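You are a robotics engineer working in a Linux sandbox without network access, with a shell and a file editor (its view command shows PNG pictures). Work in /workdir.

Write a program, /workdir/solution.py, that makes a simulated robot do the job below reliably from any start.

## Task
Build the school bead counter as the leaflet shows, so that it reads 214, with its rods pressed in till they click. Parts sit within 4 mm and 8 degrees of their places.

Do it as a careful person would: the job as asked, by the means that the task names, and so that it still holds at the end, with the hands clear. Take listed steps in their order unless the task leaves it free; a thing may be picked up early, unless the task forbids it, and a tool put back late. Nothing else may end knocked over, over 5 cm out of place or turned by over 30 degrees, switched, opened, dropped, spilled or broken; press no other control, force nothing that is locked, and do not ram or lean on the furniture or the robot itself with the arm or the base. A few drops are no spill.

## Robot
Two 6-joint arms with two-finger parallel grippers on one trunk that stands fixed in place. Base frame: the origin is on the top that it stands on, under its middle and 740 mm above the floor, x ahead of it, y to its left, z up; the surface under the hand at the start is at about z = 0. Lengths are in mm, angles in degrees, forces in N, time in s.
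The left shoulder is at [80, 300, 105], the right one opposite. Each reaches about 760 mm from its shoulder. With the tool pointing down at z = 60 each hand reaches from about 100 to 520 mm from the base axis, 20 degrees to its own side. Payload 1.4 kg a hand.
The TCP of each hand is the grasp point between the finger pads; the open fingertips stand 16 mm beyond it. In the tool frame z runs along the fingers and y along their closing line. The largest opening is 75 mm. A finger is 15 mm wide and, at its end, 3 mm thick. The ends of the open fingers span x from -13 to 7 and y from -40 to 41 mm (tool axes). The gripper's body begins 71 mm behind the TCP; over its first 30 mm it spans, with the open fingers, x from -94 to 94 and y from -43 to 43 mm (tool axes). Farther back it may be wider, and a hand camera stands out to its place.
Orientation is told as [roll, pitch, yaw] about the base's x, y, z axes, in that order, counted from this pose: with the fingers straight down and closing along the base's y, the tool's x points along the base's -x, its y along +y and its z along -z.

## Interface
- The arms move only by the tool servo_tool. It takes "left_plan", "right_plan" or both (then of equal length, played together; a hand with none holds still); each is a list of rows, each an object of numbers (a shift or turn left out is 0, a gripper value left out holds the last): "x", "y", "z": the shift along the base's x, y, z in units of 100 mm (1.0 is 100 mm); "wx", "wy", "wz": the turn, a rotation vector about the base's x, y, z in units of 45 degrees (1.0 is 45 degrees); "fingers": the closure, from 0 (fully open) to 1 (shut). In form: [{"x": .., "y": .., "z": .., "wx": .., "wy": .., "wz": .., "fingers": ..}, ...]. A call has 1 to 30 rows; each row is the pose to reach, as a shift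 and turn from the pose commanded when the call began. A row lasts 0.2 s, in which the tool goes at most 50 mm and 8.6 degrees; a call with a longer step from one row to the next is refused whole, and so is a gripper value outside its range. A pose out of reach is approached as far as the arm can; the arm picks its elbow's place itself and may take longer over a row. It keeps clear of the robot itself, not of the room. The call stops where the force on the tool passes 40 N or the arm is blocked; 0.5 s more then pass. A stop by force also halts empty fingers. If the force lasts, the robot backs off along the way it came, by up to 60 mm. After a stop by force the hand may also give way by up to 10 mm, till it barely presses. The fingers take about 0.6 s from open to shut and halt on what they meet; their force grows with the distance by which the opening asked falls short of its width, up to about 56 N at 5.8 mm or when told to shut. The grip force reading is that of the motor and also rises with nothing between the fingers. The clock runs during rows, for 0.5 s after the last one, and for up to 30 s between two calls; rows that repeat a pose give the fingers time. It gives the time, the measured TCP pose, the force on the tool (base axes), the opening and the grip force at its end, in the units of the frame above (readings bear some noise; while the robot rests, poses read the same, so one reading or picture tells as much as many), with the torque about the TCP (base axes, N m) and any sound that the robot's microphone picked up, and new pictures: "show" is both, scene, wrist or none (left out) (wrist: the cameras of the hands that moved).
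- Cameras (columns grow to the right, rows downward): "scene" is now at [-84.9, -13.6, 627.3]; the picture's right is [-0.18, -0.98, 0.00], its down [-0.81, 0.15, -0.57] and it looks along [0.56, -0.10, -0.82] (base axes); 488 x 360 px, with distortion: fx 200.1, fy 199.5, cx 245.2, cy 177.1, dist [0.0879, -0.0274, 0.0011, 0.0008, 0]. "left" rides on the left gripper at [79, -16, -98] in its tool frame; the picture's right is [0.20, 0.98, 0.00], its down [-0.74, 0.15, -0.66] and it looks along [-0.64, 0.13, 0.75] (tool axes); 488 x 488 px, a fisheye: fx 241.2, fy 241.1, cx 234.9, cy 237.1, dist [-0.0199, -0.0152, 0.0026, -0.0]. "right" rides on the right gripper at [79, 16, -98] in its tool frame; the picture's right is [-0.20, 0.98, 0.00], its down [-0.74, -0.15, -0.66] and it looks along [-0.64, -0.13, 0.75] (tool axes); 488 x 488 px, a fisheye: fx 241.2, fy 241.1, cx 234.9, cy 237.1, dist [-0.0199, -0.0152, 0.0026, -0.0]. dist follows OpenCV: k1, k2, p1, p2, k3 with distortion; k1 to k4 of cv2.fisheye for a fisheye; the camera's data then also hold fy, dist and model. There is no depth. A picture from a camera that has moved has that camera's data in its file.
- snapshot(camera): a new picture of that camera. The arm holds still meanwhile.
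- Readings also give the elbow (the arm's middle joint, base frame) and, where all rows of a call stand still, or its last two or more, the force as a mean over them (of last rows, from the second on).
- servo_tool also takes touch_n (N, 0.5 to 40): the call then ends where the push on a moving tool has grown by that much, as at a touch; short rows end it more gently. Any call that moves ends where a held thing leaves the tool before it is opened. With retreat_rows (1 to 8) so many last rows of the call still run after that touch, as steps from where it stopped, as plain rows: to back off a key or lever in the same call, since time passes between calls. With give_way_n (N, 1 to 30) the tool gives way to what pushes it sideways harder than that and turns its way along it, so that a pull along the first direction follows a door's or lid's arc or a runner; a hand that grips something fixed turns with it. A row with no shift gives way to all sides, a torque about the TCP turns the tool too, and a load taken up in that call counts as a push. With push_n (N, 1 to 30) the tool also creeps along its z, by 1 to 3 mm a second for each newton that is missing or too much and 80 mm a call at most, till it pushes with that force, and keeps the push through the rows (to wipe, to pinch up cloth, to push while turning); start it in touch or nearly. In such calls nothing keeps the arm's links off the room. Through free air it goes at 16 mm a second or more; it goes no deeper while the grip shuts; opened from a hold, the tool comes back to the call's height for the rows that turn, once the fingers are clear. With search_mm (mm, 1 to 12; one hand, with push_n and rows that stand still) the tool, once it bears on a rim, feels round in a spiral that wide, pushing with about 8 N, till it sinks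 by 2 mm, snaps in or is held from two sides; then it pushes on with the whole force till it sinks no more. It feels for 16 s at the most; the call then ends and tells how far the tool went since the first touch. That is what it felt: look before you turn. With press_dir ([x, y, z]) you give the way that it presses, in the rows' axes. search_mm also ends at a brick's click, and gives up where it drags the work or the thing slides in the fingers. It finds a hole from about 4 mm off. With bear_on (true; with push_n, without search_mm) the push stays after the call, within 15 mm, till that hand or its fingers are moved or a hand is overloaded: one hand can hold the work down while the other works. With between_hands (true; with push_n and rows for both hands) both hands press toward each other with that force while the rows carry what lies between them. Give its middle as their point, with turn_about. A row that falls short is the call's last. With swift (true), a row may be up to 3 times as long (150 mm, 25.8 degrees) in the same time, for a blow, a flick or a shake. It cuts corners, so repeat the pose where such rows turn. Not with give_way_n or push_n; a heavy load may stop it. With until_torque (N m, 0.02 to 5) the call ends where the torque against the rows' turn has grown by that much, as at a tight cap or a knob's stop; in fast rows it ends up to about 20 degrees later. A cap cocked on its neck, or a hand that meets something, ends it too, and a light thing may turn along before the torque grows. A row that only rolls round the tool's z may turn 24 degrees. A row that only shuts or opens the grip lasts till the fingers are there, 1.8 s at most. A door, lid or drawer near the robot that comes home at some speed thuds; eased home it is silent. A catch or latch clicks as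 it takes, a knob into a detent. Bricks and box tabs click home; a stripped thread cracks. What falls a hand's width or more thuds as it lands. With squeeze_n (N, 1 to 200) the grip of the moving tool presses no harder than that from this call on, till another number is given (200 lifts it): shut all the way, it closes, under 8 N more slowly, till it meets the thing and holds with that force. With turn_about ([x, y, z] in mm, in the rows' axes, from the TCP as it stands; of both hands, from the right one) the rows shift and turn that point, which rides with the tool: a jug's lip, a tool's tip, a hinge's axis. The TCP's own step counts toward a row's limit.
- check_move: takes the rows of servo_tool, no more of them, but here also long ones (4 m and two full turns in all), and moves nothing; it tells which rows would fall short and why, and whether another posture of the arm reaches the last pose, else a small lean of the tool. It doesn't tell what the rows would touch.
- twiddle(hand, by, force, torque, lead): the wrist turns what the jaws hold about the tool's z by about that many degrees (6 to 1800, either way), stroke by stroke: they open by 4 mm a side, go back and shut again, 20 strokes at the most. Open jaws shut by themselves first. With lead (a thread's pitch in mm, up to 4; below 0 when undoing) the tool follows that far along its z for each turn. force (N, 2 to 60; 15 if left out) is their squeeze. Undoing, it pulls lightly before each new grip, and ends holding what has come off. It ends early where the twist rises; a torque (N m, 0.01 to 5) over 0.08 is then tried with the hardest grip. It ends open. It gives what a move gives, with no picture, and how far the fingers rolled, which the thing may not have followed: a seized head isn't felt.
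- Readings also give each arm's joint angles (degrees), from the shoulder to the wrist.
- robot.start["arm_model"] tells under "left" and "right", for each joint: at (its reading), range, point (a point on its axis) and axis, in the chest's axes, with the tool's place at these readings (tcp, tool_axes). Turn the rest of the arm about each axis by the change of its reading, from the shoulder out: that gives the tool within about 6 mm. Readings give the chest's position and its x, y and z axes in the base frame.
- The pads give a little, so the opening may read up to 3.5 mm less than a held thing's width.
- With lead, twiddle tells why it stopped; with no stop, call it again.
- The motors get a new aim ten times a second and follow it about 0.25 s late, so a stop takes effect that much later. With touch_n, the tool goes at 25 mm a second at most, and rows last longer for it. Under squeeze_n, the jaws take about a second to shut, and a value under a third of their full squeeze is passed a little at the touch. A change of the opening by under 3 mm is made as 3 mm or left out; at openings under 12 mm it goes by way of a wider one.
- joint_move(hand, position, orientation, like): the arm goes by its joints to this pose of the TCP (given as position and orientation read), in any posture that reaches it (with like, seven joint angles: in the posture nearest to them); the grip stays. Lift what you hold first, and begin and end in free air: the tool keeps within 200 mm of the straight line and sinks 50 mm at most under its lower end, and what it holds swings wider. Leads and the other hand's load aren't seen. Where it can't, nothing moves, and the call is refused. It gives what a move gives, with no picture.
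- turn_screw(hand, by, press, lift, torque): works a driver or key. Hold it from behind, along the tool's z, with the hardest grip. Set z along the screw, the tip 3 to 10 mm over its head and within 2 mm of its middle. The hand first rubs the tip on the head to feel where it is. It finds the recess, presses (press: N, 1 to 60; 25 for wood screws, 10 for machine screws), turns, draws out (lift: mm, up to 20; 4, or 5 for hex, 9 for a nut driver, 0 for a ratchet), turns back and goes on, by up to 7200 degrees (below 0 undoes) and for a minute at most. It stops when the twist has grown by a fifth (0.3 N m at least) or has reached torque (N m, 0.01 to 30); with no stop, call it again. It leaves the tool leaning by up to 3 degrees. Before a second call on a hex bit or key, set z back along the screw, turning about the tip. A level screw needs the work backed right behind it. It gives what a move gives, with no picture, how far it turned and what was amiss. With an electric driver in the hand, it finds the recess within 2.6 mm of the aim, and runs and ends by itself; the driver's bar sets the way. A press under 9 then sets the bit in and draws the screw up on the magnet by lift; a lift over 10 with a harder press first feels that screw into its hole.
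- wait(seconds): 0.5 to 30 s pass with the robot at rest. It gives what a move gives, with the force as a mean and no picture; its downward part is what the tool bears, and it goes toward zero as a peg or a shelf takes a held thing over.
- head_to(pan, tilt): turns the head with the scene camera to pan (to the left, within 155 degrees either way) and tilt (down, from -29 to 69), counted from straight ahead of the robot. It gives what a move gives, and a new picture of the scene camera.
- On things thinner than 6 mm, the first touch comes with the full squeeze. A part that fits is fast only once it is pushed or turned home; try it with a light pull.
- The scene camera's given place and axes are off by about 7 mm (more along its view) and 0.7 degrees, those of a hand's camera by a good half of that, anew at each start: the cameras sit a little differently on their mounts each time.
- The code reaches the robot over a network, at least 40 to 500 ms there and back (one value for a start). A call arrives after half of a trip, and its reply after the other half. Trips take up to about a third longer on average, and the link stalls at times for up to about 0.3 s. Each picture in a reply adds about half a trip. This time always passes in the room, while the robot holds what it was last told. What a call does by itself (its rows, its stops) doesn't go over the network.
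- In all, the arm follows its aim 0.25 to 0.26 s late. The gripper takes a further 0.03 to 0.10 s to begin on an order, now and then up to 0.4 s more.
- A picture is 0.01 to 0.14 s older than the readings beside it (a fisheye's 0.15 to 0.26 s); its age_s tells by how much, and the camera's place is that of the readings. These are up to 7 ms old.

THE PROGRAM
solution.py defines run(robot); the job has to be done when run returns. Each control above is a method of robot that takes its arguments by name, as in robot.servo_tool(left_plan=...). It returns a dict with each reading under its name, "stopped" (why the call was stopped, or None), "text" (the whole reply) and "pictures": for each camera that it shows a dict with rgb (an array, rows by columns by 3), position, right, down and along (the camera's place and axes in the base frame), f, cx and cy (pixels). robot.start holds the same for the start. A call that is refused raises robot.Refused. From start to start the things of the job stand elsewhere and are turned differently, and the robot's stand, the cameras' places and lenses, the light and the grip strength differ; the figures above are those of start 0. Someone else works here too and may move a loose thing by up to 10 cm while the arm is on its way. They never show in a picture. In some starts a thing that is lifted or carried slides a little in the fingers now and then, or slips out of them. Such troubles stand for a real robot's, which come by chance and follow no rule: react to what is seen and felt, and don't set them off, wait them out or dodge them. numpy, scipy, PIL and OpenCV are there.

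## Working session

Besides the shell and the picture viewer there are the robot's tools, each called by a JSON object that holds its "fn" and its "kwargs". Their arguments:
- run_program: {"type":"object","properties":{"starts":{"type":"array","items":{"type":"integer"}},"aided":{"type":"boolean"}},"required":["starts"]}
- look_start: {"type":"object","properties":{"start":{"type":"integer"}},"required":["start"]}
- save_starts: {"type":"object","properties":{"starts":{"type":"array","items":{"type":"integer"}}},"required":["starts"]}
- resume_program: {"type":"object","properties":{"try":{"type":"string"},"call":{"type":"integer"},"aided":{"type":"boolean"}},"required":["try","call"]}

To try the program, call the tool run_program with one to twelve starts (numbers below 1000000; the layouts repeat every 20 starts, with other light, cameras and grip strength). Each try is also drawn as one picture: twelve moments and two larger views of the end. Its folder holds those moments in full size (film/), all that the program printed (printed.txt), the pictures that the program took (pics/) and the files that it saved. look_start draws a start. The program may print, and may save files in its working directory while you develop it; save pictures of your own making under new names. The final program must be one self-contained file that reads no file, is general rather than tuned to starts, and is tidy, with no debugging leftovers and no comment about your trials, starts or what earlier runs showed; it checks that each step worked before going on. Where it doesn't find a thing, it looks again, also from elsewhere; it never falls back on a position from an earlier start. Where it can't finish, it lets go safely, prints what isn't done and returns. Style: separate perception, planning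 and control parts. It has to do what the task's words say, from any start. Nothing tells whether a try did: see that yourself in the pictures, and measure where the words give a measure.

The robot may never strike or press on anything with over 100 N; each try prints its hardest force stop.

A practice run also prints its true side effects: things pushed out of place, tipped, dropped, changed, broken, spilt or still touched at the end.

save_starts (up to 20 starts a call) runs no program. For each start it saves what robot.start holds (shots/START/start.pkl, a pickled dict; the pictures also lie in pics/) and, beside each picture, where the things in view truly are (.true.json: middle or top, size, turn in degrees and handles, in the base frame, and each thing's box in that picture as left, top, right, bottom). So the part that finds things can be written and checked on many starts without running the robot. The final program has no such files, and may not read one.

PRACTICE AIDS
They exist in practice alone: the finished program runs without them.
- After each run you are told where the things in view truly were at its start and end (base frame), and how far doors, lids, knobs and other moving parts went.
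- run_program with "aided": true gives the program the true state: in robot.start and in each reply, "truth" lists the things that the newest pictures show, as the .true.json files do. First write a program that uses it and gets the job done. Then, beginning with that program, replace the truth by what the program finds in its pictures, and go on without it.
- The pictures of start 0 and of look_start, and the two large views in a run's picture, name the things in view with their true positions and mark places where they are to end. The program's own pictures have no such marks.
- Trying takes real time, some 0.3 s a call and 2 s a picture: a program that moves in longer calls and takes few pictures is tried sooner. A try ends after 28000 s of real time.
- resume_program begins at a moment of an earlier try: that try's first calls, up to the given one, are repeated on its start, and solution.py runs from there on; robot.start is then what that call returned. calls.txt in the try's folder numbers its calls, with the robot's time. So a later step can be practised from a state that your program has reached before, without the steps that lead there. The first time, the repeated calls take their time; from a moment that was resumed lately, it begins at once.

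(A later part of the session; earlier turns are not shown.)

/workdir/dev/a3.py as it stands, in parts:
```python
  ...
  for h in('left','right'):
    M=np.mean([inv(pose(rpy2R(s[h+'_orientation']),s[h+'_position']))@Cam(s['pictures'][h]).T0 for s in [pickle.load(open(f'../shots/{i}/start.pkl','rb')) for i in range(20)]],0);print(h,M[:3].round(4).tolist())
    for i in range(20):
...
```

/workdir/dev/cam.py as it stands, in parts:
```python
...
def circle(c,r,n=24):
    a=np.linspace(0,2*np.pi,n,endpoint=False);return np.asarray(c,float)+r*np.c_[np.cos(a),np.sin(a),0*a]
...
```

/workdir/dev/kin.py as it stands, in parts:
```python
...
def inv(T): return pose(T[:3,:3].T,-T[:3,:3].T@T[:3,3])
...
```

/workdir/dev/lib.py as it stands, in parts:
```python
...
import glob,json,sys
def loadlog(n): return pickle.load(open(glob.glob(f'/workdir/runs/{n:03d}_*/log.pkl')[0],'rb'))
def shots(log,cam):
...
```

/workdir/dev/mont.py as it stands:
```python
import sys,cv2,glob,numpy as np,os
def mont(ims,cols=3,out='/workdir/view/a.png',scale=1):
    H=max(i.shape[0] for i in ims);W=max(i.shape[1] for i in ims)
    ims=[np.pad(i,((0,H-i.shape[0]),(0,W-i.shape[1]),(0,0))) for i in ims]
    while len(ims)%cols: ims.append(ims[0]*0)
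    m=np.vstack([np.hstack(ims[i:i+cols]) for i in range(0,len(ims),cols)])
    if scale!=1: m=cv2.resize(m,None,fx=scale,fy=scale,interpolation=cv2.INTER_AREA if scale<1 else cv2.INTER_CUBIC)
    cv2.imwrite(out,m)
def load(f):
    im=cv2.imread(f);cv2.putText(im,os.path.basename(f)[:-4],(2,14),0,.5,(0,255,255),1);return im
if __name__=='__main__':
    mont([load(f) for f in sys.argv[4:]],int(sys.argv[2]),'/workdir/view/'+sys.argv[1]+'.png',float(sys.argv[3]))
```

View /workdir/view/a.png

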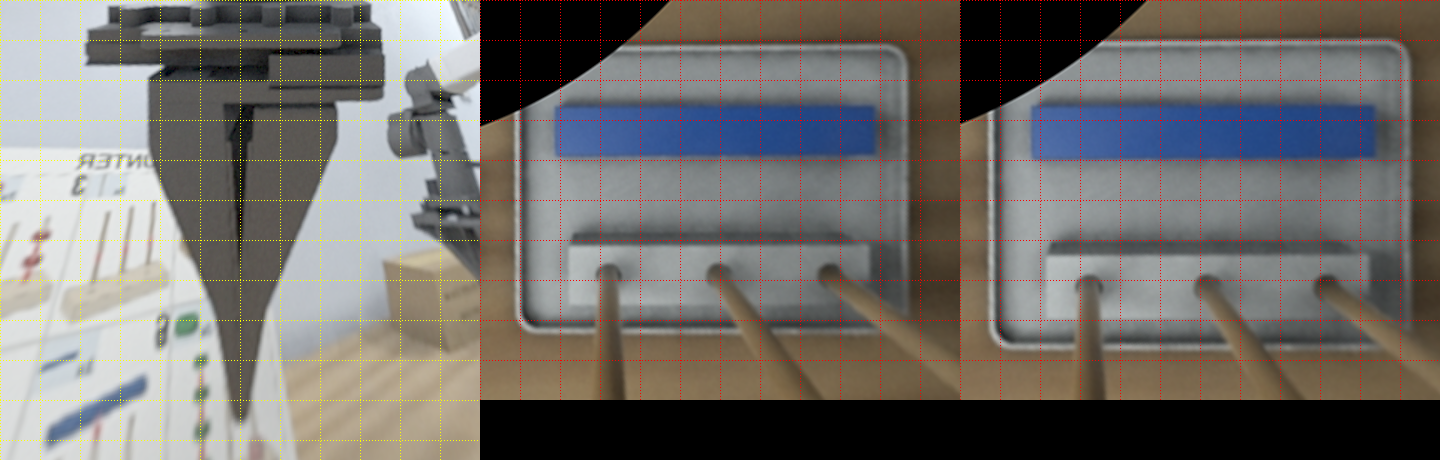

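```bash
mkdir -p /workdir/src && cd /workdir/src && cat > 10_geometry.py <<'EOF'
"""Builds the school bead counter so that it reads 214.

The program has four parts:
  models      the arms' kinematics and errors, and the shapes of the parts;
  perception  finds the parts and fits their outlines, which also calibrates arms and cameras;
  planning    chooses grips and ways that are within reach and clear of other things;
  control     moves the hands and runs the leaflet's steps, checking each one.
Lengths are in mm, angles in degrees, forces in N; poses are 4 x 4 matrices.
"""
import itertools

import cv2
import numpy as np
from scipy import ndimage

# ======================================================================================
# Geometry
# ======================================================================================

EX, EY, EZ = np.eye(3)
TOOL_DOWN = np.diag([-1.0, 1.0, -1.0])


def unit(v):
    return v / (np.linalg.norm(v, axis=-1, keepdims=True) + 1e-12)


def wrap(angle):
    return (angle + 180.0) % 360.0 - 180.0


def rotation(turn):
    """The rotation matrix of a rotation vector in degrees."""
    return cv2.Rodrigues(np.radians(np.asarray(turn, float)))[0]


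def turn_of(matrix):
    """The rotation vector, in degrees, of a rotation matrix."""
    skew = np.array([matrix[2, 1] - matrix[1, 2], matrix[0, 2] - matrix[2, 0], matrix[1, 0] - matrix[0, 1]])
    return unit(skew) * np.degrees(np.arctan2(np.linalg.norm(skew), np.trace(matrix[:3, :3]) - 1))


def turn_between(a, b):
    """The shortest rotation vector that takes direction a to direction b."""
    axis = np.cross(a, b)
    return unit(axis) * np.degrees(np.arctan2(np.linalg.norm(axis), np.dot(a, b)))


def frame(position=(0, 0, 0), axes=np.eye(3)):
    pose = np.eye(4)
    pose[:3, :3], pose[:3, 3] = axes, position
    return pose


def flat_frame(position, heading=0.0):
    return frame(position, rotation(EZ * heading))


def inverse(pose):
    return frame(-pose[:3, :3].T @ pose[:3, 3], pose[:3, :3].T)


def apply(pose, points):
    return np.asarray(points, float) @ pose[:3, :3].T + pose[:3, 3]


def shifted(pose, shift):
    return frame(pose[:3, 3] + shift, pose[:3, :3])


def bearing(v):
    return np.degrees(np.arctan2(v[1], v[0]))


def direction(heading):
    return rotation(EZ * heading) @ EX


def attitude(heading, lean):
    """Tool axes with a level closing line and the fingers leaning from straight down toward heading."""
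    return rotation(EZ * heading) @ rotation(-EY * lean) @ TOOL_DOWN


def ring(radius, z, count):
    angles = np.linspace(0, 2 * np.pi, count, endpoint=False)
    return np.c_[radius * np.cos(angles), radius * np.sin(angles), np.full(count, float(z))]


def shift_twists(axes):
    """The twists (6 x n, about the base frame's origin) of 1 mm along each of the axes (n x 3)."""
    return np.vstack([axes.T, np.zeros_like(axes.T)])


def turn_twists(axes, points):
    """The twists of one degree about each of the axes through the points."""
    return np.radians(np.vstack([np.cross(points, axes).T, axes.T]))


# ======================================================================================
# Models: what is believed about arms, cameras and parts
# ======================================================================================

class Belief:
    """One Gaussian over all errors of arms and cameras and all poses of parts."""

    def __init__(self):
        self.mean = np.zeros(0)
        self.cov = np.zeros((0, 0))

    def add(self, sigma):
        block = np.arange(len(sigma)) + len(self.mean)
        self.mean = np.pad(self.mean, (0, len(sigma)))
        self.cov = np.pad(self.cov, (0, len(sigma)))
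        self.reset(block, sigma)
        return block

    def reset(self, block, sigma):
        self.fade(block, 0.0, sigma)

    def fade(self, block, keep, sigma):
        """Keeps only a share of what is known about a block and makes up the rest with sigma."""
        self.mean[block] *= keep
        self.cov[block, :] *= keep
        self.cov[:, block] *= keep
        self.loosen(block, np.sqrt(1 - keep ** 2) * np.asarray(sigma))

    def loosen(self, block, sigma):
        self.cov[block, block] += np.square(sigma)

    def save(self):
        return self.mean.copy(), self.cov.copy()

    def restore(self, saved):
        self.mean, self.cov = saved[0].copy(), saved[1].copy()

    def correct(self, prior, jacobian, miss, weight):
        """One iteration of a Kalman update of the saved prior; miss is measured less predicted."""
        mean, cov = prior
        used = np.flatnonzero(np.abs(jacobian).sum(0))
        jacobian = jacobian[:, used]
        information = jacobian.T @ (jacobian * weight[:, None])
        pull = jacobian.T @ (weight * (miss + jacobian @ (self.mean - mean)[used]))
        gain = cov[:, used] @ np.linalg.inv(np.eye(len(used)) + information @ cov[np.ix_(used, used)])
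        self.mean = mean + gain @ pull
        cov = cov - gain @ information @ cov[used, :]
        self.cov = (cov + cov.T) / 2


class Kinematics:
    """Closed-form kinematics of one arm: a turning foot, three pitch joints, a side joint and a roll."""
    SHOULDER = np.array([20.0, 0.0, 105.0])
    UPPER_ARM = np.array([0.0, 0.0, 264.0])
    FOREARM = np.array([-60.0, 0.0, 245.0])
    WRIST = np.array([0.0, 0.0, 74.0])
    HAND = np.array([-44.0, 0.0, -165.5])
    LOW = np.array([-145.0, -88.0, 28.0, -88.0, -88.0, -118.0])
    HIGH = np.array([145.0, 118.0, 175.0, 88.0, 88.0, 118.0])

    def __init__(self, foot):
        self.foot = np.array([foot[0], foot[1], 0.0])

    def chain(self, joints):
        """The tool's pose, and a point on and the direction of each joint's axis."""
        yaw = rotation(EZ * joints[0])
        upper, fore, wrist = (yaw @ rotation(EY * pitch) for pitch in np.cumsum(joints[1:4]))
        shoulder = self.foot + yaw @ self.SHOULDER
        elbow = shoulder + upper @ self.UPPER_ARM
        knuckle = elbow + fore @ self.FOREARM
        centre = knuckle + wrist @ self.WRIST
        side = wrist @ TOOL_DOWN @ rotation(EX * joints[4])
        roll = side @ rotation(EZ * joints[5])
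        points = np.array([self.foot, shoulder, elbow, knuckle, centre, centre])
        axes = np.array([EZ, yaw[:, 1], yaw[:, 1], yaw[:, 1], side[:, 0], side[:, 2]])
        return frame(centre + roll @ self.HAND, roll @ TOOL_DOWN), points, axes

    def joints(self, pose):
        """Joint angles for a pose; beyond the arm's reach the elbow comes out straight."""
        roll = pose[:3, :3] @ TOOL_DOWN
        centre = pose[:3, 3] - roll @ self.HAND - self.foot
        yaw = bearing(centre)
        local = rotation(-EZ * yaw) @ roll
        pitch = np.degrees(np.arctan2(local[0, 2], local[2, 2]))
        span = rotation(-EZ * yaw) @ centre + rotation(EY * pitch) @ self.WRIST - self.SHOULDER
        upper, fore, reach = (np.linalg.norm(v) for v in (self.UPPER_ARM, self.FOREARM, span))
        bend = np.arccos(np.clip((reach ** 2 - upper ** 2 - fore ** 2) / (2 * upper * fore), -1, 1))
        lead = np.arctan2(fore * np.sin(bend), upper + fore * np.cos(bend))
        shoulder = np.degrees(np.arctan2(span[0], span[2]) - lead)
        elbow = np.degrees(bend - np.arctan2(self.FOREARM[0], self.FOREARM[2]))
        return np.array([yaw, shoulder, elbow, wrap(pitch + 180 - shoulder - elbow),
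                         np.degrees(np.arcsin(np.clip(-local[1, 2], -1, 1))), bearing(local[1, 1::-1])])

    def margin(self, joints):
        """Degrees left to the nearest joint limit."""
        return min((joints - self.LOW).min(), (self.HIGH - joints).min())


class Arm:
    """Where a hand truly is, given its readings: joint offsets, sag, play and a constant shift."""
    OFFSET_SIGMA = np.array([0.8, 1.2, 1.2, 3.0, 3.0, 2.5])
    SLACK_SIGMA = np.array([0.07, 0.07, 0.1, 0.15, 0.15, 0.15])
    SAG = np.array([0.1, 0.1, 0.3])
    SAG_SIGMA = np.array([0.08, 0.12, 0.3])
    LINK_WEIGHTS = np.array([14.0, 10.0, 13.0])
    PLAY = 0.13

    def __init__(self, belief, side, foot, reading):
        self.belief, self.side = belief, side
        self.kinematics = Kinematics(foot)
        self.foot = self.kinematics.foot
        self.offset = belief.add(self.OFFSET_SIGMA)
        self.slack = belief.add(self.SLACK_SIGMA)
        self.sag = belief.add(self.SAG_SIGMA)
        self.play = belief.add([0.08])
        self.shift = belief.add([12.0, 12.0, 8.0])
        self.reading = reading
        self.opening = 75.0
        self.swing = 0.0
        self._joints = self.kinematics.joints(reading)

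    def moved_to(self, reading):
        """Takes a new reading; what was known of the passing errors fades with the way gone."""
        joints = self.kinematics.joints(reading)
        travel = joints - self._joints
        self.swing = np.clip(self.swing + travel[0] / self.PLAY, -1, 1)
        self.belief.fade(self.slack, np.exp(-np.abs(travel).max() / 25), self.SLACK_SIGMA)
        self.reading, self._joints = reading, joints

    def _loads(self, joints):
        """Gravity's torque (N m) on the three pitch joints."""
        tool, points, axes = self.kinematics.chain(joints)
        out = np.cross(axes[1], EZ)
        reach = np.append(points[1:4] @ out, tool[:3, 3] @ out) / 1000
        middles = (reach[:-1] + reach[1:]) / 2
        return np.array([self.LINK_WEIGHTS[i:] @ (middles[i:] - reach[i]) for i in range(3)])

    def _joint_errors(self, joints):
        mean = self.belief.mean
        errors = mean[self.offset] + mean[self.slack]
        errors[0] -= (self.PLAY + mean[self.play][0]) * self.swing
        errors[1:4] += (self.SAG + mean[self.sag]) * self._loads(joints)
        return errors

    def pose(self):
        joints = self._joints + self._joint_errors(self._joints)
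        return shifted(self.kinematics.chain(joints)[0], self.belief.mean[self.shift])

    def twists(self):
        """How the true pose changes with each entry of the belief."""
        _, points, axes = self.kinematics.chain(self._joints + self._joint_errors(self._joints))
        turns = turn_twists(axes, points + self.belief.mean[self.shift])
        twists = np.zeros((6, len(self.belief.mean)))
        twists[:, self.offset] = twists[:, self.slack] = turns
        twists[:, self.sag] = turns[:, 1:4] * self._loads(self._joints)
        twists[:, self.play] = -turns[:, :1] * self.swing
        twists[:, self.shift] = shift_twists(np.eye(3))
        return twists

    def joints_for(self, pose):
        """The joint readings at which the hand truly has this pose."""
        joints = self.kinematics.joints(shifted(pose, -self.belief.mean[self.shift]))
        return joints - self._joint_errors(joints)

    def reading_for(self, pose):
        return self.kinematics.chain(self.joints_for(pose))[0]

    def margin(self, pose):
        """Degrees left to the nearest joint limit at this true pose."""
        true_joints = self.kinematics.joints(shifted(pose, -self.belief.mean[self.shift]))
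        return self.kinematics.margin(true_joints - self._joint_errors(true_joints))


class Body:
    """A rigid thing whose pose, in its parent's frame or else the base frame, is part of the belief."""

    def __init__(self, belief, pose, sigma, parent=None):
        self.belief = belief
        self.block = belief.add(np.zeros(6))
        self.place(pose, sigma, parent)

    def place(self, pose, sigma, parent=None):
        """Starts anew from this pose in the parent's frame; sigma has three shifts and three turns."""
        self.origin, self.parent = pose, parent
        self.belief.reset(self.block, sigma)

    def hand_to(self, parent, sigma):
        """Keeps the pose, from now on as one in the frame of another parent (or of none)."""
        self.place(self.pose() if parent is None else inverse(parent.pose()) @ self.pose(), sigma, parent)

    def loosen(self, sigma):
        self.belief.loosen(self.block, sigma)

    def local_pose(self):
        change = self.belief.mean[self.block]
        return frame(self.origin[:3, 3] + change[:3], rotation(change[3:]) @ self.origin[:3, :3])

    def pose(self):
        return self.local_pose() if self.parent is None else self.parent.pose() @ self.local_pose()

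    def position(self):
        return self.pose()[:3, 3]

    def twists(self):
        if self.parent is None:
            axes, twists = np.eye(3), np.zeros((6, len(self.belief.mean)))
        else:
            axes, twists = self.parent.pose()[:3, :3].T, self.parent.twists()
        twists[:, self.block] = np.hstack([shift_twists(axes), turn_twists(axes, self.position())])
        return twists


EOF
cat > 20_parts.py <<'EOF'
def straight_edge(start, end, outward, spacing, trim=2.0):
    """Outline samples along a straight edge: rows of point, tangent and outward direction."""
    start, end = np.asarray(start, float), np.asarray(end, float)
    along = unit(end - start)
    count = max(2, int(np.linalg.norm(end - start) / spacing))
    points = np.linspace(start + trim * along, end - trim * along, count)
    return np.stack(np.broadcast_arrays(points, along, np.asarray(outward, float)), axis=1)


def round_edge(centre, radius, count):
    """Outline samples round a level circle."""
    outward = ring(1, 0, count)
    return np.stack([centre + radius * outward, np.cross(EZ, outward), outward], axis=1)


def silhouette(cloud, eye, angles, first=EZ):
    """Outline samples of a convex cloud of points, at these angles from the direction first."""
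    sight = unit(cloud.mean(0) - eye)
    across = unit(np.cross(sight, first + 1e-6))
    outward = np.outer(np.cos(np.radians(angles)), np.cross(across, sight)) + np.outer(np.sin(np.radians(angles)), across)
    rays = (cloud - eye) / ((cloud - eye) @ sight)[:, None]
    return np.stack([cloud[np.argmax(rays @ outward.T, axis=0)], np.cross(sight, outward), outward], axis=1)


def top_edges(half, eye, spacing):
    """Outline samples of a box's top, without the edges whose side is seen as a mere sliver."""
    edges = []
    for out, along in ((EX, EY), (-EX, EY), (EY, EX), (-EY, EX)):
        middle = half * (out + EZ)
        if not -0.003 < 2 * half[2] * (eye - middle) @ out / np.sum((eye - middle) ** 2) < 0.014:
            edges.append(straight_edge(middle - half * along, middle + half * along, out, spacing))
    return edges


class Part(Body):
    """A body with a shape: a box or an upright cylinder about its own origin."""
    half = np.zeros(3)
    is_round = False
    colour = None
    least_support = 0.5

    def outline(self, eye):
        """Samples of the edges that show from eye, in the part's own frame."""
        raise NotImplementedError

    def solid(self):
        return Solid(self.pose(), self.half, self.is_round)

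    def heading(self):
        return bearing(self.pose()[:3, 0])

    def tilt(self):
        return np.degrees(np.arccos(min(1.0, abs(self.pose()[2, 2]))))


class Solid:
    """A box or cylinder at a fixed pose, for tests of clearance and of sight."""

    def __init__(self, pose, half, is_round=False):
        self.pose, self.half, self.is_round = pose, np.asarray(half, float), is_round
        self._inverse = inverse(pose)

    def distance(self, points):
        local = np.abs(apply(self._inverse, points))
        if self.is_round:
            beyond = np.stack([np.hypot(local[..., 0], local[..., 1]), local[..., 2]], -1) - self.half[1:]
        else:
            beyond = local - self.half
        return np.linalg.norm(np.maximum(beyond, 0), axis=-1) + np.minimum(beyond.max(-1), 0)

    def hides(self, eye, points, margin):
        """Which points lie behind or in this solid, widened sideways by margin, as seen from eye."""
        eye, points = apply(self._inverse, eye), apply(self._inverse, points)
        if self.is_round:
            facing = rotation(EZ * bearing(eye))
            eye, points = eye @ facing, points @ facing
        half, rays = self.half + margin * np.array([1, 1, 0.3]), points - eye + 1e-9
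        near, far = (-half - eye) / rays, (half - eye) / rays
        enter, leave = np.minimum(near, far).max(-1), np.maximum(near, far).min(-1)
        return (enter < leave) & (enter < 1) & (leave > 0)


PITCH = 55.0
COLUMNS = (("red", 2, -PITCH), ("yellow", 1, 0.0), ("green", 4, PITCH))


class Base(Part):
    """The wooden base; its x runs from the hundreds to the units, and the labels are on its -y side."""
    half = np.array([100.0, 40.0, 15.0])
    HOLE_DEPTH = 24.0

    def __init__(self, *args):
        super().__init__(*args)
        self.rods = [None, None, None]

    def mouth(self, column):
        """The middle of a hole's mouth in the base's frame."""
        return np.array([COLUMNS[column][2], 0.0, self.half[2]])

    def outline(self, eye):
        holes = [round_edge(self.mouth(i) - 1.4 * EZ, 5.4, 12) for i in range(3) if self.rods[i] is None]
        return np.vstack(top_edges(self.half, eye, 5.0) + holes)


class Rod(Part):
    half = np.array([5.0, 5.0, 75.0])
    is_round = True
    least_support = 0.45
    _END = np.vstack([ring(4.3, 75.0, 36), ring(5.0, 74.3, 36)])

    def outline(self, eye):
        facing = unit(eye * [1, 1, 0])
        sine = min(0.9, self.half[0] / np.hypot(*eye[:2]))
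        edges = []
        for sign in (1, -1):
            out = facing * sine + sign * np.cross(EZ, facing) * np.sqrt(1 - sine ** 2)
            edges.append(straight_edge(5 * out - 74 * EZ, 5 * out + 74 * EZ, out, 3.0))
            edges.append(silhouette(sign * self._END, eye, np.linspace(-45, 45, 7), sign * EZ))
        return np.vstack(edges)


class Bead(Part):
    half = np.array([17.0, 17.0, 6.5])
    is_round = True
    _HULL = np.vstack([ring(radius, sign * z, 72) for sign in (1, -1)
                       for radius, z in ((15.0, 6.5), (16.0, 6.2), (16.7, 5.5), (17.0, 4.5))])

    def __init__(self, colour, *args):
        super().__init__(*args)
        self.colour = colour

    def outline(self, eye):
        return silhouette(self._HULL, eye, np.arange(0, 360, 7.5))


class Rail(Part):
    half = np.array([82.5, 13.0, 9.0])
    colour = "blue"

    def outline(self, eye):
        edges = []
        faces = [sign * axis for axis in np.eye(3) for sign in (1, -1)]
        for a, b in itertools.combinations(faces, 2):
            if a @ b == 0 and (eye @ a > self.half @ np.abs(a)) != (eye @ b > self.half @ np.abs(b)):
                middle, along = self.half * (a + b), self.half * np.cross(a, b)
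                edges.append(straight_edge(middle - along, middle + along, a + b, 3.0))
        return np.vstack(edges)


class Tray(Part):
    """A white tray with a low rim."""
    FLOOR = 4.0
    colour = "white"

    def __init__(self, half, *args):
        super().__init__(*args)
        self.half = np.asarray(half)

    def outline(self, eye):
        edges = []
        for out, along in ((EX, EY), (-EX, EY), (EY, EX), (-EY, EX)):
            middle = self.half * (out + EZ)
            if (eye - middle) @ out < 0.2 * eye[2]:
                edges.append(straight_edge(middle - self.half * along, middle + self.half * along, out, 8.0, 14.0))
        return np.vstack(edges)

    def rims(self):
        return [Solid(self.pose() @ frame((self.half - 2.0) * out), self.half * (1 - np.abs(out)) + 2.0 * np.abs(out))
                for out in (EX, -EX, EY, -EY)]


BEAD_TRAY = np.array([107.5, 65.0, 6.5])
ROD_TRAY = np.array([105.0, 77.5, 6.5])


class Holder(Part):
    """The block in the rod tray in which the rods stand."""
    half = np.array([75.0, 15.0, 13.0])
    OFF_MIDDLE = 40.0
    least_support = 0.35

    def outline(self, eye):
        return np.vstack(top_edges(self.half, eye, 5.0))


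class Fingers(Part):
    """The two fingers of a hand, which show where its camera sits relative to them."""
    colour = "dark"
    FRONT = np.array([[5.0, 2.0, 16.0], [5.0, 6.7, -11.0], [5.0, 23.5, -53.0]])
    BACK = np.array([[-7.0, 0.0, 16.0], [-45.0, 0.0, -22.0]])

    def __init__(self, belief, arm):
        super().__init__(belief, np.eye(4), np.zeros(6), arm)

    def _both(self, points):
        return [(points + EY * self.parent.opening / 2) * [1, sign, 1] for sign in (1, -1)]

    def outline(self, eye):
        edges = []
        for front, back in zip(self._both(self.FRONT), self._both(self.BACK)):
            out = EY * np.sign(front[0, 1])
            edges += [straight_edge(a, b, out, 2.0) for a, b in zip(front, front[1:])]
            edges.append(straight_edge(back[0], back[1], -out, 2.5, 4.0))
            edges.append(straight_edge(front[0] * [1, 0, 1] + back[0] * EY, front[0], EZ, 0.7, 0.6))
        return np.vstack(edges)

    def hulls(self):
        """Convex clouds of points that together cover the gripper, in the tool's frame."""
        levels = [np.array([[x, y, z] for x in (back, 5.5) for y in (0.0, thick)])
                  for z, back, thick in ((16.5, -7.5, 2.5), (-11.0, -35.0, 7.0), (-53.0, -85.0, 24.0), (-66.0, -92.0, 24.0))]
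        pieces = [piece for a, b in zip(levels, levels[1:]) for piece in self._both(np.vstack([a, b]))]
        rack = np.array(list(itertools.product((-92.0, 7.0), (-42.0, 42.0), (-63.0, -92.0))))
        return pieces + [rack, np.array(list(itertools.product((-70.0, -15.0), (-30.0, 30.0), (-85.0, -170.0))))]


EOF
cat > 30_vision.py <<'EOF'
# ======================================================================================
# Perception
# ======================================================================================

def ramp(values, low, high):
    return np.clip((values - low) / (high - low), 0, 1).astype(np.float32)


def picture_pose(picture):
    left, _, right = np.linalg.svd(np.array([picture["right"], picture["down"], picture["along"]], float).T)
    return frame(picture["position"], left @ right)


class Camera(Body):
    """A camera with the error of its mount, and the colour that the table's wood has in it."""

    def __init__(self, *args):
        super().__init__(*args)
        self.wood = np.array([122.0, 105.0, 79.0])

    def learn_wood(self, rgb):
        pixels = cv2.resize(rgb, None, fx=0.25, fy=0.25, interpolation=cv2.INTER_AREA).reshape(-1, 3) + 1.0
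        warm, yellow = np.log(pixels[:, 0] / pixels[:, 1]), np.log(pixels[:, 1] / pixels[:, 2])
        wooden = (warm > 0.05) & (warm < 0.45) & (yellow > 0.15) & (yellow < 0.6) & (pixels[:, 1] > 40)
        if wooden.mean() > 0.08:
            ratios = np.exp([np.median(warm[wooden]), 0.0, -np.median(yellow[wooden])])
            self.wood = np.median(pixels[wooden, 1]) * ratios


class View:
    """One picture: its lens, its colours relative to the wood, and where the gripper hides it."""

    def __init__(self, picture, camera, fingers=None):
        self.camera, self.fingers = camera, fingers
        self.focal = np.array([picture["f"], picture.get("fy", picture["f"])], float)
        self.centre = np.array([picture["cx"], picture["cy"]], float)
        self.distortion = np.array(picture.get("dist", np.zeros(5)), float)
        self.fisheye = picture.get("model") == "fisheye"
        rgb = np.ascontiguousarray(picture["rgb"])
        camera.learn_wood(rgb)
        self.image = cv2.GaussianBlur((rgb / camera.wood).astype(np.float32), (0, 0), 0.6)
        self.maps = self._colour_maps()
        self.lens = np.ones(rgb.shape[:2], np.float32)
        if self.fisheye:
            rows, columns = np.indices(rgb.shape[:2])
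            self.lens = (np.hypot(columns - self.centre[0], rows - self.centre[1]) < 245).astype(np.float32)
        self.open = self.lens * (1 - self._gripper_mask())

    def _colour_maps(self):
        red, green, blue = np.moveaxis(np.log(cv2.GaussianBlur(self.image, (0, 0), 0.5) + 0.04), 2, 0)
        a, b, light = red - green, green - blue, self.image.mean(2)
        lit = ramp(self.image.max(2), 0.15, 0.3)
        return {
            "red": ramp(a, 0.15, 0.4) * ramp(b - 0.3 * a, 0.1, -0.05) * lit,
            "yellow": ramp(b, 0.2, 0.45) * ramp(np.abs(a), 0.35, 0.2) * lit,
            "green": ramp(a, -0.25, -0.5) * ramp(b, -0.27, -0.12) * lit,
            "blue": ramp(a + b, -0.8, -1.15) * ramp(b, -0.45, -0.6) * lit,
            "white": ramp(np.hypot(a + 0.19, b + 0.3), 0.24, 0.14) * ramp(light, 0.6, 0.9),
            "wood": ramp(np.hypot(a, 0.7 * b), 0.22, 0.14) * lit,
            "cloth": ramp(np.hypot(a + 0.19, b + 0.3), 0.25, 0.35) * ramp(a, -0.15, -0.25) * lit,
            "dark": ramp(light, 1.1, 0.2),
            "light": light,
        }

    def _gripper_mask(self):
        mask = np.zeros(self.lens.shape, np.uint8)
        if self.fingers is not None:
            for cloud in self.fingers.hulls():
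                dense = np.vstack([(cloud[:, None] * share + cloud * (1 - share)).reshape(-1, 3) for share in (0.25, 0.5)])
                pixels = self.project(apply(self.fingers.pose(), dense))
                cv2.fillConvexPoly(mask, cv2.convexHull(np.round(pixels).astype(np.int32)), 1)
        return cv2.dilate(mask, cv2.getStructuringElement(cv2.MORPH_ELLIPSE, (5, 5)))

    def eye(self):
        return self.camera.position()

    def project(self, points):
        x, y, z = np.moveaxis(apply(inverse(self.camera.pose()), points), -1, 0)
        k = self.distortion
        if self.fisheye:
            radius = np.hypot(x, y) + 1e-9
            angle = np.minimum(np.arctan2(radius, z), 1.5)
            scale = angle * np.polyval([k[3], k[2], k[1], k[0], 1], angle ** 2) / radius
            return np.stack([x * scale, y * scale], -1) * self.focal + self.centre
        x, y = x / np.maximum(z, 1), y / np.maximum(z, 1)
        square = x * x + y * y
        scale = np.polyval([k[4], k[1], k[0], 1], np.minimum(square, 3.0))
        return np.stack([x * scale + 2 * k[2] * x * y + k[3] * (square + 2 * x * x),
                         y * scale + k[2] * (square + 2 * y * y) + 2 * k[3] * x * y], -1) * self.focal + self.centre

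    def slopes(self, points):
        """How the pixels of points (n x 3) change with the points: n x 2 x 3."""
        pixels = self.project(points[:, None] + np.vstack([np.zeros(3), 0.1 * np.eye(3)]))
        return np.swapaxes(pixels[:, 1:] - pixels[:, :1], 1, 2) / 0.1

    @staticmethod
    def sample(image, pixels, mode=cv2.INTER_LINEAR):
        pixels = np.atleast_2d(pixels).astype(np.float32)
        grid = pixels.reshape(len(pixels), -1, 2)
        return cv2.remap(image, grid[..., 0], grid[..., 1], mode).reshape(pixels.shape[:-1] + image.shape[2:])

    def shows(self, points, solids, margin=1.5):
        """Which points are in the picture and hidden neither by the gripper nor by one of the solids."""
        shown, eye = self.sample(self.open, self.project(points)) > 0.99, self.eye()
        for solid in solids:
            shown &= ~solid.hides(eye, points, margin)
        return shown


class Plan:
    """A view redrawn from above, as if everything lay at one height."""

    def __init__(self, view, low, high, z, step):
        self.view, self.step = view, step
        xs, ys = (np.arange(a, b, step) for a, b in zip(low[:2], high[:2]))
        self.points = np.stack(np.broadcast_arrays(xs[:, None], ys[None, :], float(z)), -1)
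        self._pixels = view.project(self.points)
        self.open = view.sample(view.open, self._pixels)

    def of(self, name):
        return self.view.sample(self.view.maps[name], self._pixels)

    def image(self):
        return self.view.sample(self.view.image, self._pixels)

    def ring_mean(self, values, inner, outer):
        """The mean of the visible values between two radii round each point; unseen ones count a little, as 0."""
        reach = np.arange(-np.ceil(outer / self.step), np.ceil(outer / self.step) + 1) * self.step
        radii = np.hypot(reach[:, None], reach)
        kernel = ((radii >= inner) & (radii <= outer)).astype(np.float32)
        seen = cv2.filter2D(0.25 + 0.75 * self.open, -1, kernel, borderType=cv2.BORDER_REPLICATE)
        return cv2.filter2D(values * self.open, -1, kernel, borderType=cv2.BORDER_REPLICATE) / seen

    def peaks(self, score, least, apart):
        """The points at which the score peaks, best first."""
        score, found = score.copy(), []
        while score.max() > least and len(found) < 30:
            point = self.points[np.unravel_index(score.argmax(), score.shape)]
            found.append(point)
            score[np.linalg.norm(self.points - point, axis=-1) < apart] = -1
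        return found


WORK_LOW, WORK_HIGH = np.array([-20.0, -680.0]), np.array([480.0, 480.0])


def find_beads(view, colour, low=WORK_LOW, high=WORK_HIGH, hidden=()):
    """The places of the beads of one colour that lie on the table or in a tray."""
    plan = Plan(view, low, high, 9.0, 1.5)
    member = plan.of(colour)
    for solid in hidden:
        member = member * ~solid.hides(view.eye(), plan.points, 2.0)
    score = plan.ring_mean(member, 7.5, 15.5) - 1.2 * plan.ring_mean(member, 21, 27)
    return plan.peaks(score - 0.25 * plan.ring_mean(member, 0, 3), 0.3, 29)


def find_holes(view, around):
    """The places of dark holes in wood near a point at the height of the base's top."""
    plan = Plan(view, around - 130, around + 130, 2 * Base.half[2] - 1.4, 1.0)
    light = plan.of("light")
    score = 1 - plan.ring_mean(light, 0, 4) / (plan.ring_mean(light, 8, 12) + 1e-3)
    return plan.peaks(score * (plan.ring_mean(plan.of("wood"), 9, 16) > 0.8) * plan.open, 0.3, 20)


def find_rectangles(view, half, z, colour, low=WORK_LOW, high=WORK_HIGH, step=2.5):
    """Rectangles at height z with sharp sides and this colour, as (score, position, heading), best first."""
    middle = np.append((low[:2] + high[:2]) / 2, z)
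    radius = np.linalg.norm(high[:2] - low[:2]) / 2 + np.hypot(*half[:2])
    plan = Plan(view, middle - radius, middle + radius, z, step)
    member = plan.of(colour)
    if colour == "wood":
        light = cv2.GaussianBlur(plan.of("light"), (0, 0), 1.0)
        member = member * ramp(light / (cv2.GaussianBlur(light, (0, 0), 70 / step) + 1e-3), 0.95, 1.3)
    layers = np.dstack([np.log(plan.image() + 0.1), member])
    seen = cv2.erode(plan.open, np.ones((3, 3)))
    size, pivot = len(seen), (radius / step, radius / step)
    long, wide = (int(round(h / step)) for h in half[:2])
    found = []
    for heading in np.arange(0, 180, 3.0):
        warp = cv2.getRotationMatrix2D(pivot, heading, 1.0)
        warp = cv2.invertAffineTransform(warp)
        turned, visible = cv2.warpAffine(layers, warp, (size, size)), cv2.warpAffine(seen, warp, (size, size))
        sides = []
        for axis, offset, box in ((0, long, (2 * wide - 1, 1)), (1, wide, (1, 2 * long - 1))):
            change = (np.roll(turned[..., :3], 1, axis) - np.roll(turned[..., :3], -1, axis)) * visible[..., None]
            sharp = cv2.blur(np.minimum(np.abs(cv2.blur(change, tuple(min(n, 5) for n in box))).max(2), 0.25), box) / 0.25
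            sides += [np.roll(sharp, sign * offset, axis) for sign in (1, -1)]
        inner, outer = (2 * wide - 1, 2 * long - 1), (2 * wide + 9, 2 * long + 9)
        inside, around = (cv2.boxFilter(turned[..., 3] * visible, -1, box, normalize=False) for box in (inner, outer))
        contrast = inside / np.prod(inner) - (around - inside) / (np.prod(outer) - np.prod(inner))
        score = 0.5 * contrast + 0.35 * np.mean(sides, 0) + 0.15 * np.min(sides, 0)
        for _ in range(3):
            row, column = np.unravel_index(score.argmax(), score.shape)
            position = middle + rotation(EZ * heading) @ [row * step - radius, column * step - radius, 0]
            if np.all(position[:2] > low[:2]) and np.all(position[:2] < high[:2]):
                found.append((score[row, column], position, heading))
            score[max(0, row - long):row + long, max(0, column - wide):column + wide] = -1
    distinct = []
    for candidate in sorted(found, key=lambda c: -c[0]):
        if all(np.linalg.norm(candidate[1] - other[1]) > half[1] for other in distinct):
            distinct.append(candidate)
    return distinct


def pixel_jacobian(view, body, points):
    """How the pixels of points that ride with a body change with the belief: n x 2 x size."""
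    slopes = view.slopes(points)
    return np.concatenate([slopes, np.cross(points[:, None], slopes)], 2) @ (body.twists() - view.camera.twists())


def match_marks(view, marks, spots):
    """Brings a roughly known camera into line with known points.

    marks are (kind, body, point in the body's frame) and spots are (kind, pixel); the largest set of
    pairs that fits the belief is used. Returns the number of pairs.
    """
    belief = view.camera.belief

    def predict():
        points = [apply(body.pose(), point)[None] for _, body, point in marks]
        jacobian = np.concatenate([pixel_jacobian(view, mark[1], point) for mark, point in zip(marks, points)])
        return view.project(np.vstack(points)), jacobian

    pixels, jacobian = predict()
    flat = jacobian.reshape(-1, len(belief.mean))
    spread = flat @ belief.cov @ flat.T + 2.0 ** 2 * np.eye(len(flat))
    pairs = [(i, j) for i, mark in enumerate(marks) for j, spot in enumerate(spots) if mark[0] == spot[0]]

    def surprise(chosen):
        rows = np.ravel([(2 * i, 2 * i + 1) for i, _ in chosen])
        miss = np.ravel([spots[j][1] - pixels[i] for i, j in chosen])
        return miss @ np.linalg.solve(spread[np.ix_(rows, rows)], miss)

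    pairs = [pair for pair in pairs if surprise([pair]) < 25]
    best, best_score = [], 0.0
    for seed in itertools.combinations(pairs, 2):
        chosen = list(seed)
        if seed[0][0] == seed[1][0] or seed[0][1] == seed[1][1] or surprise(chosen) > 30:
            continue
        while True:
            free = [(surprise(chosen + [(i, j)]), (i, j)) for i, j in pairs if all(i != a and j != b for a, b in chosen)]
            if not free or min(free)[0] > surprise(chosen) + 12:
                break
            chosen.append(min(free)[1])
        if 15 * len(chosen) - surprise(chosen) > best_score:
            best, best_score = chosen, 15 * len(chosen) - surprise(chosen)
    if len(best) >= 3:
        prior, rows = belief.save(), [i for i, _ in best]
        for _ in range(4):
            pixels, jacobian = predict()
            miss = (np.array([spots[j][1] for _, j in best]) - pixels[rows]).ravel()
            belief.correct(prior, jacobian[rows].reshape(len(miss), -1), miss, 1 / (2.5 ** 2 + miss ** 2))
    return len(best)


class Outline:
    """The visible outline of a part in a view, with the picture's edges across each of its samples."""
    STEP = 0.5

    def __init__(self, view, part, solids):
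        self.view, self.part = view, part
        pose = part.pose()
        samples = part.outline(apply(inverse(pose), view.eye()))
        points = apply(pose, samples[:, 0])
        own = isinstance(part, Fingers)
        samples = samples[np.ones(len(points), bool) if own else view.shows(points, solids)]
        self.local = samples[:, 0]
        if len(self.local):
            slopes = view.slopes(self.points())
            along = unit(np.einsum("nij,nj->ni", slopes, samples[:, 1] @ pose[:3, :3].T))
            outward = np.einsum("nij,nj->ni", slopes, samples[:, 2] @ pose[:3, :3].T)
            self.along, self.normals = along, unit(outward - along * np.sum(outward * along, 1, keepdims=True))
            self.start = view.project(self.points())
            self.open = view.lens if own else view.open

    def points(self):
        return apply(self.part.pose(), self.local)

    def offsets(self):
        """How far each sample has moved outward since the outline was taken."""
        return np.sum((self.view.project(self.points()) - self.start) * self.normals, 1)

    def jacobian(self):
        return np.einsum("ni,nij->nj", self.normals, pixel_jacobian(self.view, self.part, self.points()))

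    def scan(self, reach):
        """Offsets along the normals, and at each how strong an edge is there and how well it suits the part."""
        offsets = np.arange(-reach - 2.5, reach + 2.6, self.STEP)
        pixels = self.start[:, None] + offsets[:, None] * self.normals[:, None]
        colours = np.mean([self.view.sample(self.view.image, pixels + side * self.along[:, None], cv2.INTER_CUBIC)
                           for side in (-1.3, 0.0, 1.3)], 0)
        strength = np.linalg.norm(colours[:, 6:-4] - colours[:, 4:-6], axis=2)
        merit = np.sqrt(ramp(strength / (colours[:, 5:-5].mean(2) + 0.3), 0.012, 0.16))
        if self.part.colour:
            member = self.view.sample(self.view.maps[self.part.colour], pixels)
            merit *= ramp(member[:, :-10] - member[:, 10:], 0.05, 0.35)
        merit *= self.view.sample(self.open, pixels[:, 5:-5]) > 0.99
        return offsets[5:-5], strength, merit

    def edges(self, reach):
        """The sub-pixel offset and the merit of every edge along each normal (merit 0 where there is none)."""
        offsets, strength, merit = self.scan(reach)
        before, here, after = strength[:, :-2], strength[:, 1:-1], strength[:, 2:]
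        fraction = 0.5 * (before - after) / np.minimum(before - 2 * here + after, -1e-9)
        strongest = ndimage.maximum_filter1d(strength, 9, axis=1)[:, 1:-1]
        peak = (here >= before) & (here > after) & (here > 0.6 * strongest)
        return offsets[1:-1] + self.STEP * np.clip(fraction, -0.5, 0.5), merit[:, 1:-1] * peak


def likeliest_offsets(outline, modes):
    """Searches the part's uncertain ways (modes: samples x ways, in pixels a sigma) for the best lie on edges."""
    reach = float(np.clip(np.ceil(3 * np.linalg.norm(modes, axis=1).max()), 3, 45))
    places, merit = outline.edges(reach)
    generator, rows = np.random.default_rng(0), np.arange(len(modes))
    tries = generator.normal(size=(1500, modes.shape[1])) * 1.2
    tries[0] = 0
    for width in (max(1.0, reach / 12), max(0.9, reach / 24), 0.8, 0.7):
        soft = ndimage.gaussian_filter1d(merit, width / outline.STEP, axis=1) * (width / outline.STEP * 2.5)
        index = np.round((tries @ modes.T + reach) / outline.STEP).astype(int) - 1
        score = np.minimum(soft, 1)[rows, np.clip(index, 0, places.shape[1] - 1)].sum(1) - 0.6 * np.sum(tries ** 2, 1)
        elite = tries[np.argsort(-score)[:25]]
        jitter = np.minimum(0.6, width / np.sqrt(np.mean(modes ** 2, 0)))
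        tries = np.vstack([elite, np.repeat(elite, 30, 0) + generator.normal(size=(750, modes.shape[1])) * jitter])
    return modes @ elite[0]


def fit_part(view, part, solids, sigma=0.6):
    """Fits a part's outline to a view and updates the belief.

    Returns True where the outline lies on edges, False where it doesn't, and None where too little
    of it shows; the belief changes only in the first case.
    """
    belief = part.belief
    prior = belief.save()
    outline = Outline(view, part, solids)
    if len(outline.local) < 14:
        return None
    jacobian = outline.jacobian()
    values, vectors = np.linalg.eigh(jacobian @ belief.cov @ jacobian.T)
    if values[-1] > len(values) * 0.8 ** 2:
        modes = (vectors * np.sqrt(np.maximum(values, 1e-9)))[:, -6:]
        belief.correct(prior, jacobian, likeliest_offsets(outline, modes), np.full(len(modes), 0.5))
    for width in (2.0, 1.2, 0.8):
        outline = Outline(view, part, solids)
        if len(outline.local) < 10:
            belief.restore(prior)
            return None
        places, merit = outline.edges(5.0)
        rows = np.arange(len(places))
        for _ in range(3):
            miss = places - outline.offsets()[:, None]
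            best = np.argmax(merit * np.exp(-0.5 * (miss / (1.5 * width)) ** 2), 1)
            miss, found = miss[rows, best], merit[rows, best]
            belief.correct(prior, outline.jacobian(), miss, found / (1 + (miss / width) ** 2) ** 2 / sigma ** 2)
    part.support = np.mean((np.abs(miss) < 1.0) & (found > 0.25))
    if part.support < part.least_support:
        belief.restore(prior)
    return bool(part.support >= part.least_support)


EOF
cd ../dev && cat > L.py <<'EOF'
import glob,json,sys,pickle,time
for _f in sorted(glob.glob('/workdir/src/*.py')): exec(compile(open(_f).read(),_f,'exec'))
from mont import mont
np.set_printoptions(precision=2,suppress=True,linewidth=200)
def loadlog(n): return pickle.load(open(glob.glob(f'/workdir/runs/{n:03d}_*/log.pkl')[0],'rb'))
def start(i): return pickle.load(open(f'/workdir/shots/{i}/start.pkl','rb'))
def truth(i): return json.load(open(f'/workdir/shots/{i}/pics/000_scene.true.json'))['things']
def rpose(rep,h):
    r,p,y=rep[h+'_orientation'];return frame(rep[h+'_position'],rotation(EZ*y)@rotation(EY*p)@rotation(EX*r)@TOOL_DOWN)
def overlay(view,parts,solids=lambda p:[],sc=1,gain=110):
    im=np.clip(view.image[...,::-1]*gain*[.75,1,1.16],0,255).astype(np.uint8)
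    im=cv2.resize(im,None,fx=sc,fy=sc,interpolation=cv2.INTER_CUBIC)
    for p in parts:
        o=Outline(view,p,solids(p))
        if len(o.local)==0: continue
        pl,me=o.edges(3.);good=((np.abs(pl)<1)&(me>.25)).any(1)
        for u,g in zip(o.start,good):
            x,y=np.round((u+.5)*sc-.5).astype(int)
            if 0<=x<im.shape[1] and 0<=y<im.shape[0]: im[y:y+1+(sc>1),x:x+1+(sc>1)]=(255,255,0) if g else (255,0,255)
    return im
EOF
cat > t1.py <<'EOF'
from L import *
# kinematics against the readings
for n in(3,4):
    E=[]
    for name,kw,rep in loadlog(n):
        for h,f in(('left',(60,300)),('right',(60,-300))):
            if h+'_position' in rep:
                k=Kinematics(f);T=rpose(rep,h);q=k.joints(T);qr=np.array(rep[h+'_joint angles'])[[0,1,3,4,5,6]]
                assert np.abs(k.chain(q)[0]-T).max()<1e-6
                if h=='right': E.append([q[0]-qr[0],*(q-qr)[1:4],abs(q[4])-abs(qr[4]-90),abs(q[5])-abs(qr[5])])
    print(np.mean(E,0),np.abs(E).max(0))
# scene detection
for i in range(20):
    s=start(i);b=Belief();cam=Camera(b,picture_pose(s['pictures']['scene']),[5]*3+[.5]*3);v=View(s['pictures']['scene'],cam);t0=time.time();T=truth(i)
    def near(p,name):
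        c=[(np.linalg.norm(np.array(t['centre'][:2])-p[:2]),t.get('yaw')) for t in T if t['name']==name];return min(c) if c else (-1,0)
    out=f'{i} '
    for name,half,z,col in[('bead counter base',Base.half,30,'wood'),('white bead tray',BEAD_TRAY,10,'white'),('blue top rail',Rail.half,18,'blue')]:
        r=find_rectangles(v,half,z,col,step=3.);d,y=near(r[0][1],name);out+=f'| {r[0][0]:.2f}/{r[1][0]:.2f} d{d:.0f} a{wrap(2*(r[0][2]-y))/2:.0f} '
    for c in('red','yellow','green'): out+=f' {c[0]}'+str([int(near(p,c+' bead')[0]) for p in find_beads(v,c)])
    print(out,'%.1fs'%(time.time()-t0))
EOF
python3 t1.py
```

```text
[ 0.    0.03  0.13 -0.17 -0.01 -0.  ] [0.1  0.16 0.28 0.27 0.11 0.14]
[-0.01  0.03  0.13 -0.18  0.01  0.02] [0.1  0.15 0.28 0.28 0.12 0.1 ]
0 | 0.69/0.39 d17 a2 | 0.69/0.50 d-1 a-90 | 0.72/0.47 d25 a4  r[11, 14] y[11] g[12, 12, 16, 18] 12.0s
1 | 0.83/0.45 d5 a1 | 0.71/0.53 d12 a0 | 0.53/0.50 d82 a12  r[11, 11] y[11] g[12, 12, 12, 13] 12.5s
2 | 0.73/0.40 d19 a-1 | 0.58/0.52 d24 a0 | 0.86/0.48 d19 a0  r[32, 29] y[32] g[27, 32, 31, 35] 12.5s
3 | 0.79/0.38 d13 a2 | 0.78/0.49 d12 a0 | 0.82/0.52 d20 a-1  r[8, 11] y[9] g[10, 12, 12, 6] 12.3s
4 | 0.84/0.49 d5 a-2 | 0.83/0.49 d6 a0 | 0.46/0.45 d252 a42  r[6, 4] y[9] g[8, 6, 4, 4] 12.8s
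5 | 0.87/0.40 d11 a-1 | 0.71/0.49 d12 a0 | 0.45/0.43 d238 a-39  r[10, 11] y[11] g[11, 9, 11, 11] 11.9s
6 | 0.89/0.47 d3 a-1 | 0.72/0.48 d-1 a-90 | 0.75/0.62 d22 a6  r[3, 3] y[7] g[3, 3, 3, 3] 12.4s
7 | 0.90/0.44 d17 a0 | 0.82/0.51 d13 a0 | 0.52/0.39 d105 a1  r[10, 13] y[12] g[9, 11, 12, 13] 11.8s
8 | 0.84/0.47 d7 a-1 | 0.72/0.48 d11 a0 | 0.45/0.43 d254 a-66  r[9, 10] y[11] g[10, 9, 10, 11] 12.1s
9 | 0.90/0.42 d7 a0 | 0.82/0.52 d3 a0 | 0.56/0.55 d12 a-1  r[1, 1] y[1] g[3, 1, 0, 1] 11.9s
10 | 0.75/0.42 d19 a-2 | 0.71/0.50 d-1 a-90 | 0.43/0.42 d115 a22  r[15, 18] y[18] g[17, 19, 19, 21] 11.4s
11 | 0.88/0.53 d10 a1 | 0.80/0.53 d8 a0 | 0.50/0.41 d59 a11  r[12, 10] y[11] g[13, 9, 9, 10] 12.2s
12 | 0.89/0.45 d4 a-1 | 0.76/0.48 d3 a0 | 0.54/0.51 d3 a-2  r[4, 4] y[4] g[3, 6, 3, 3] 12.3s
13 | 0.87/0.48 d13 a-2 | 0.81/0.53 d-1 a-90 | 0.90/0.47 d17 a0  r[11, 8] y[15] g[12, 9, 7, 9] 13.3s
14 | 0.84/0.45 d11 a0 | 0.75/0.46 d13 a0 | 0.46/0.40 d505 a-2  r[12, 13] y[12] g[12, 13, 13, 11] 11.9s
15 | 0.88/0.43 d11 a1 | 0.78/0.50 d12 a0 | 0.41/0.41 d236 a37  r[12, 10] y[11] g[12, 11, 11, 11] 12.1s
16 | 0.88/0.38 d6 a2 | 0.79/0.49 d9 a0 | 0.46/0.42 d33 a3  r[9, 8] y[8] g[9, 9, 9, 9] 11.9s
17 | 0.88/0.43 d15 a1 | 0.81/0.49 d20 a0 | 0.56/0.44 d66 a10  r[19, 18] y[18] g[22, 17, 18, 20] 11.1s
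18 | 0.85/0.40 d3 a0 | 0.74/0.47 d3 a0 | 0.42/0.39 d500 a-8  r[2, 3] y[6] g[2, 2, 2, 2] 11.8s
19 | 0.90/0.45 d6 a-2 | 0.82/0.50 d7 a0 | 0.56/0.47 d90 a6  r[7, 6] y[7] g[7, 7, 7, 6] 11.3s
```

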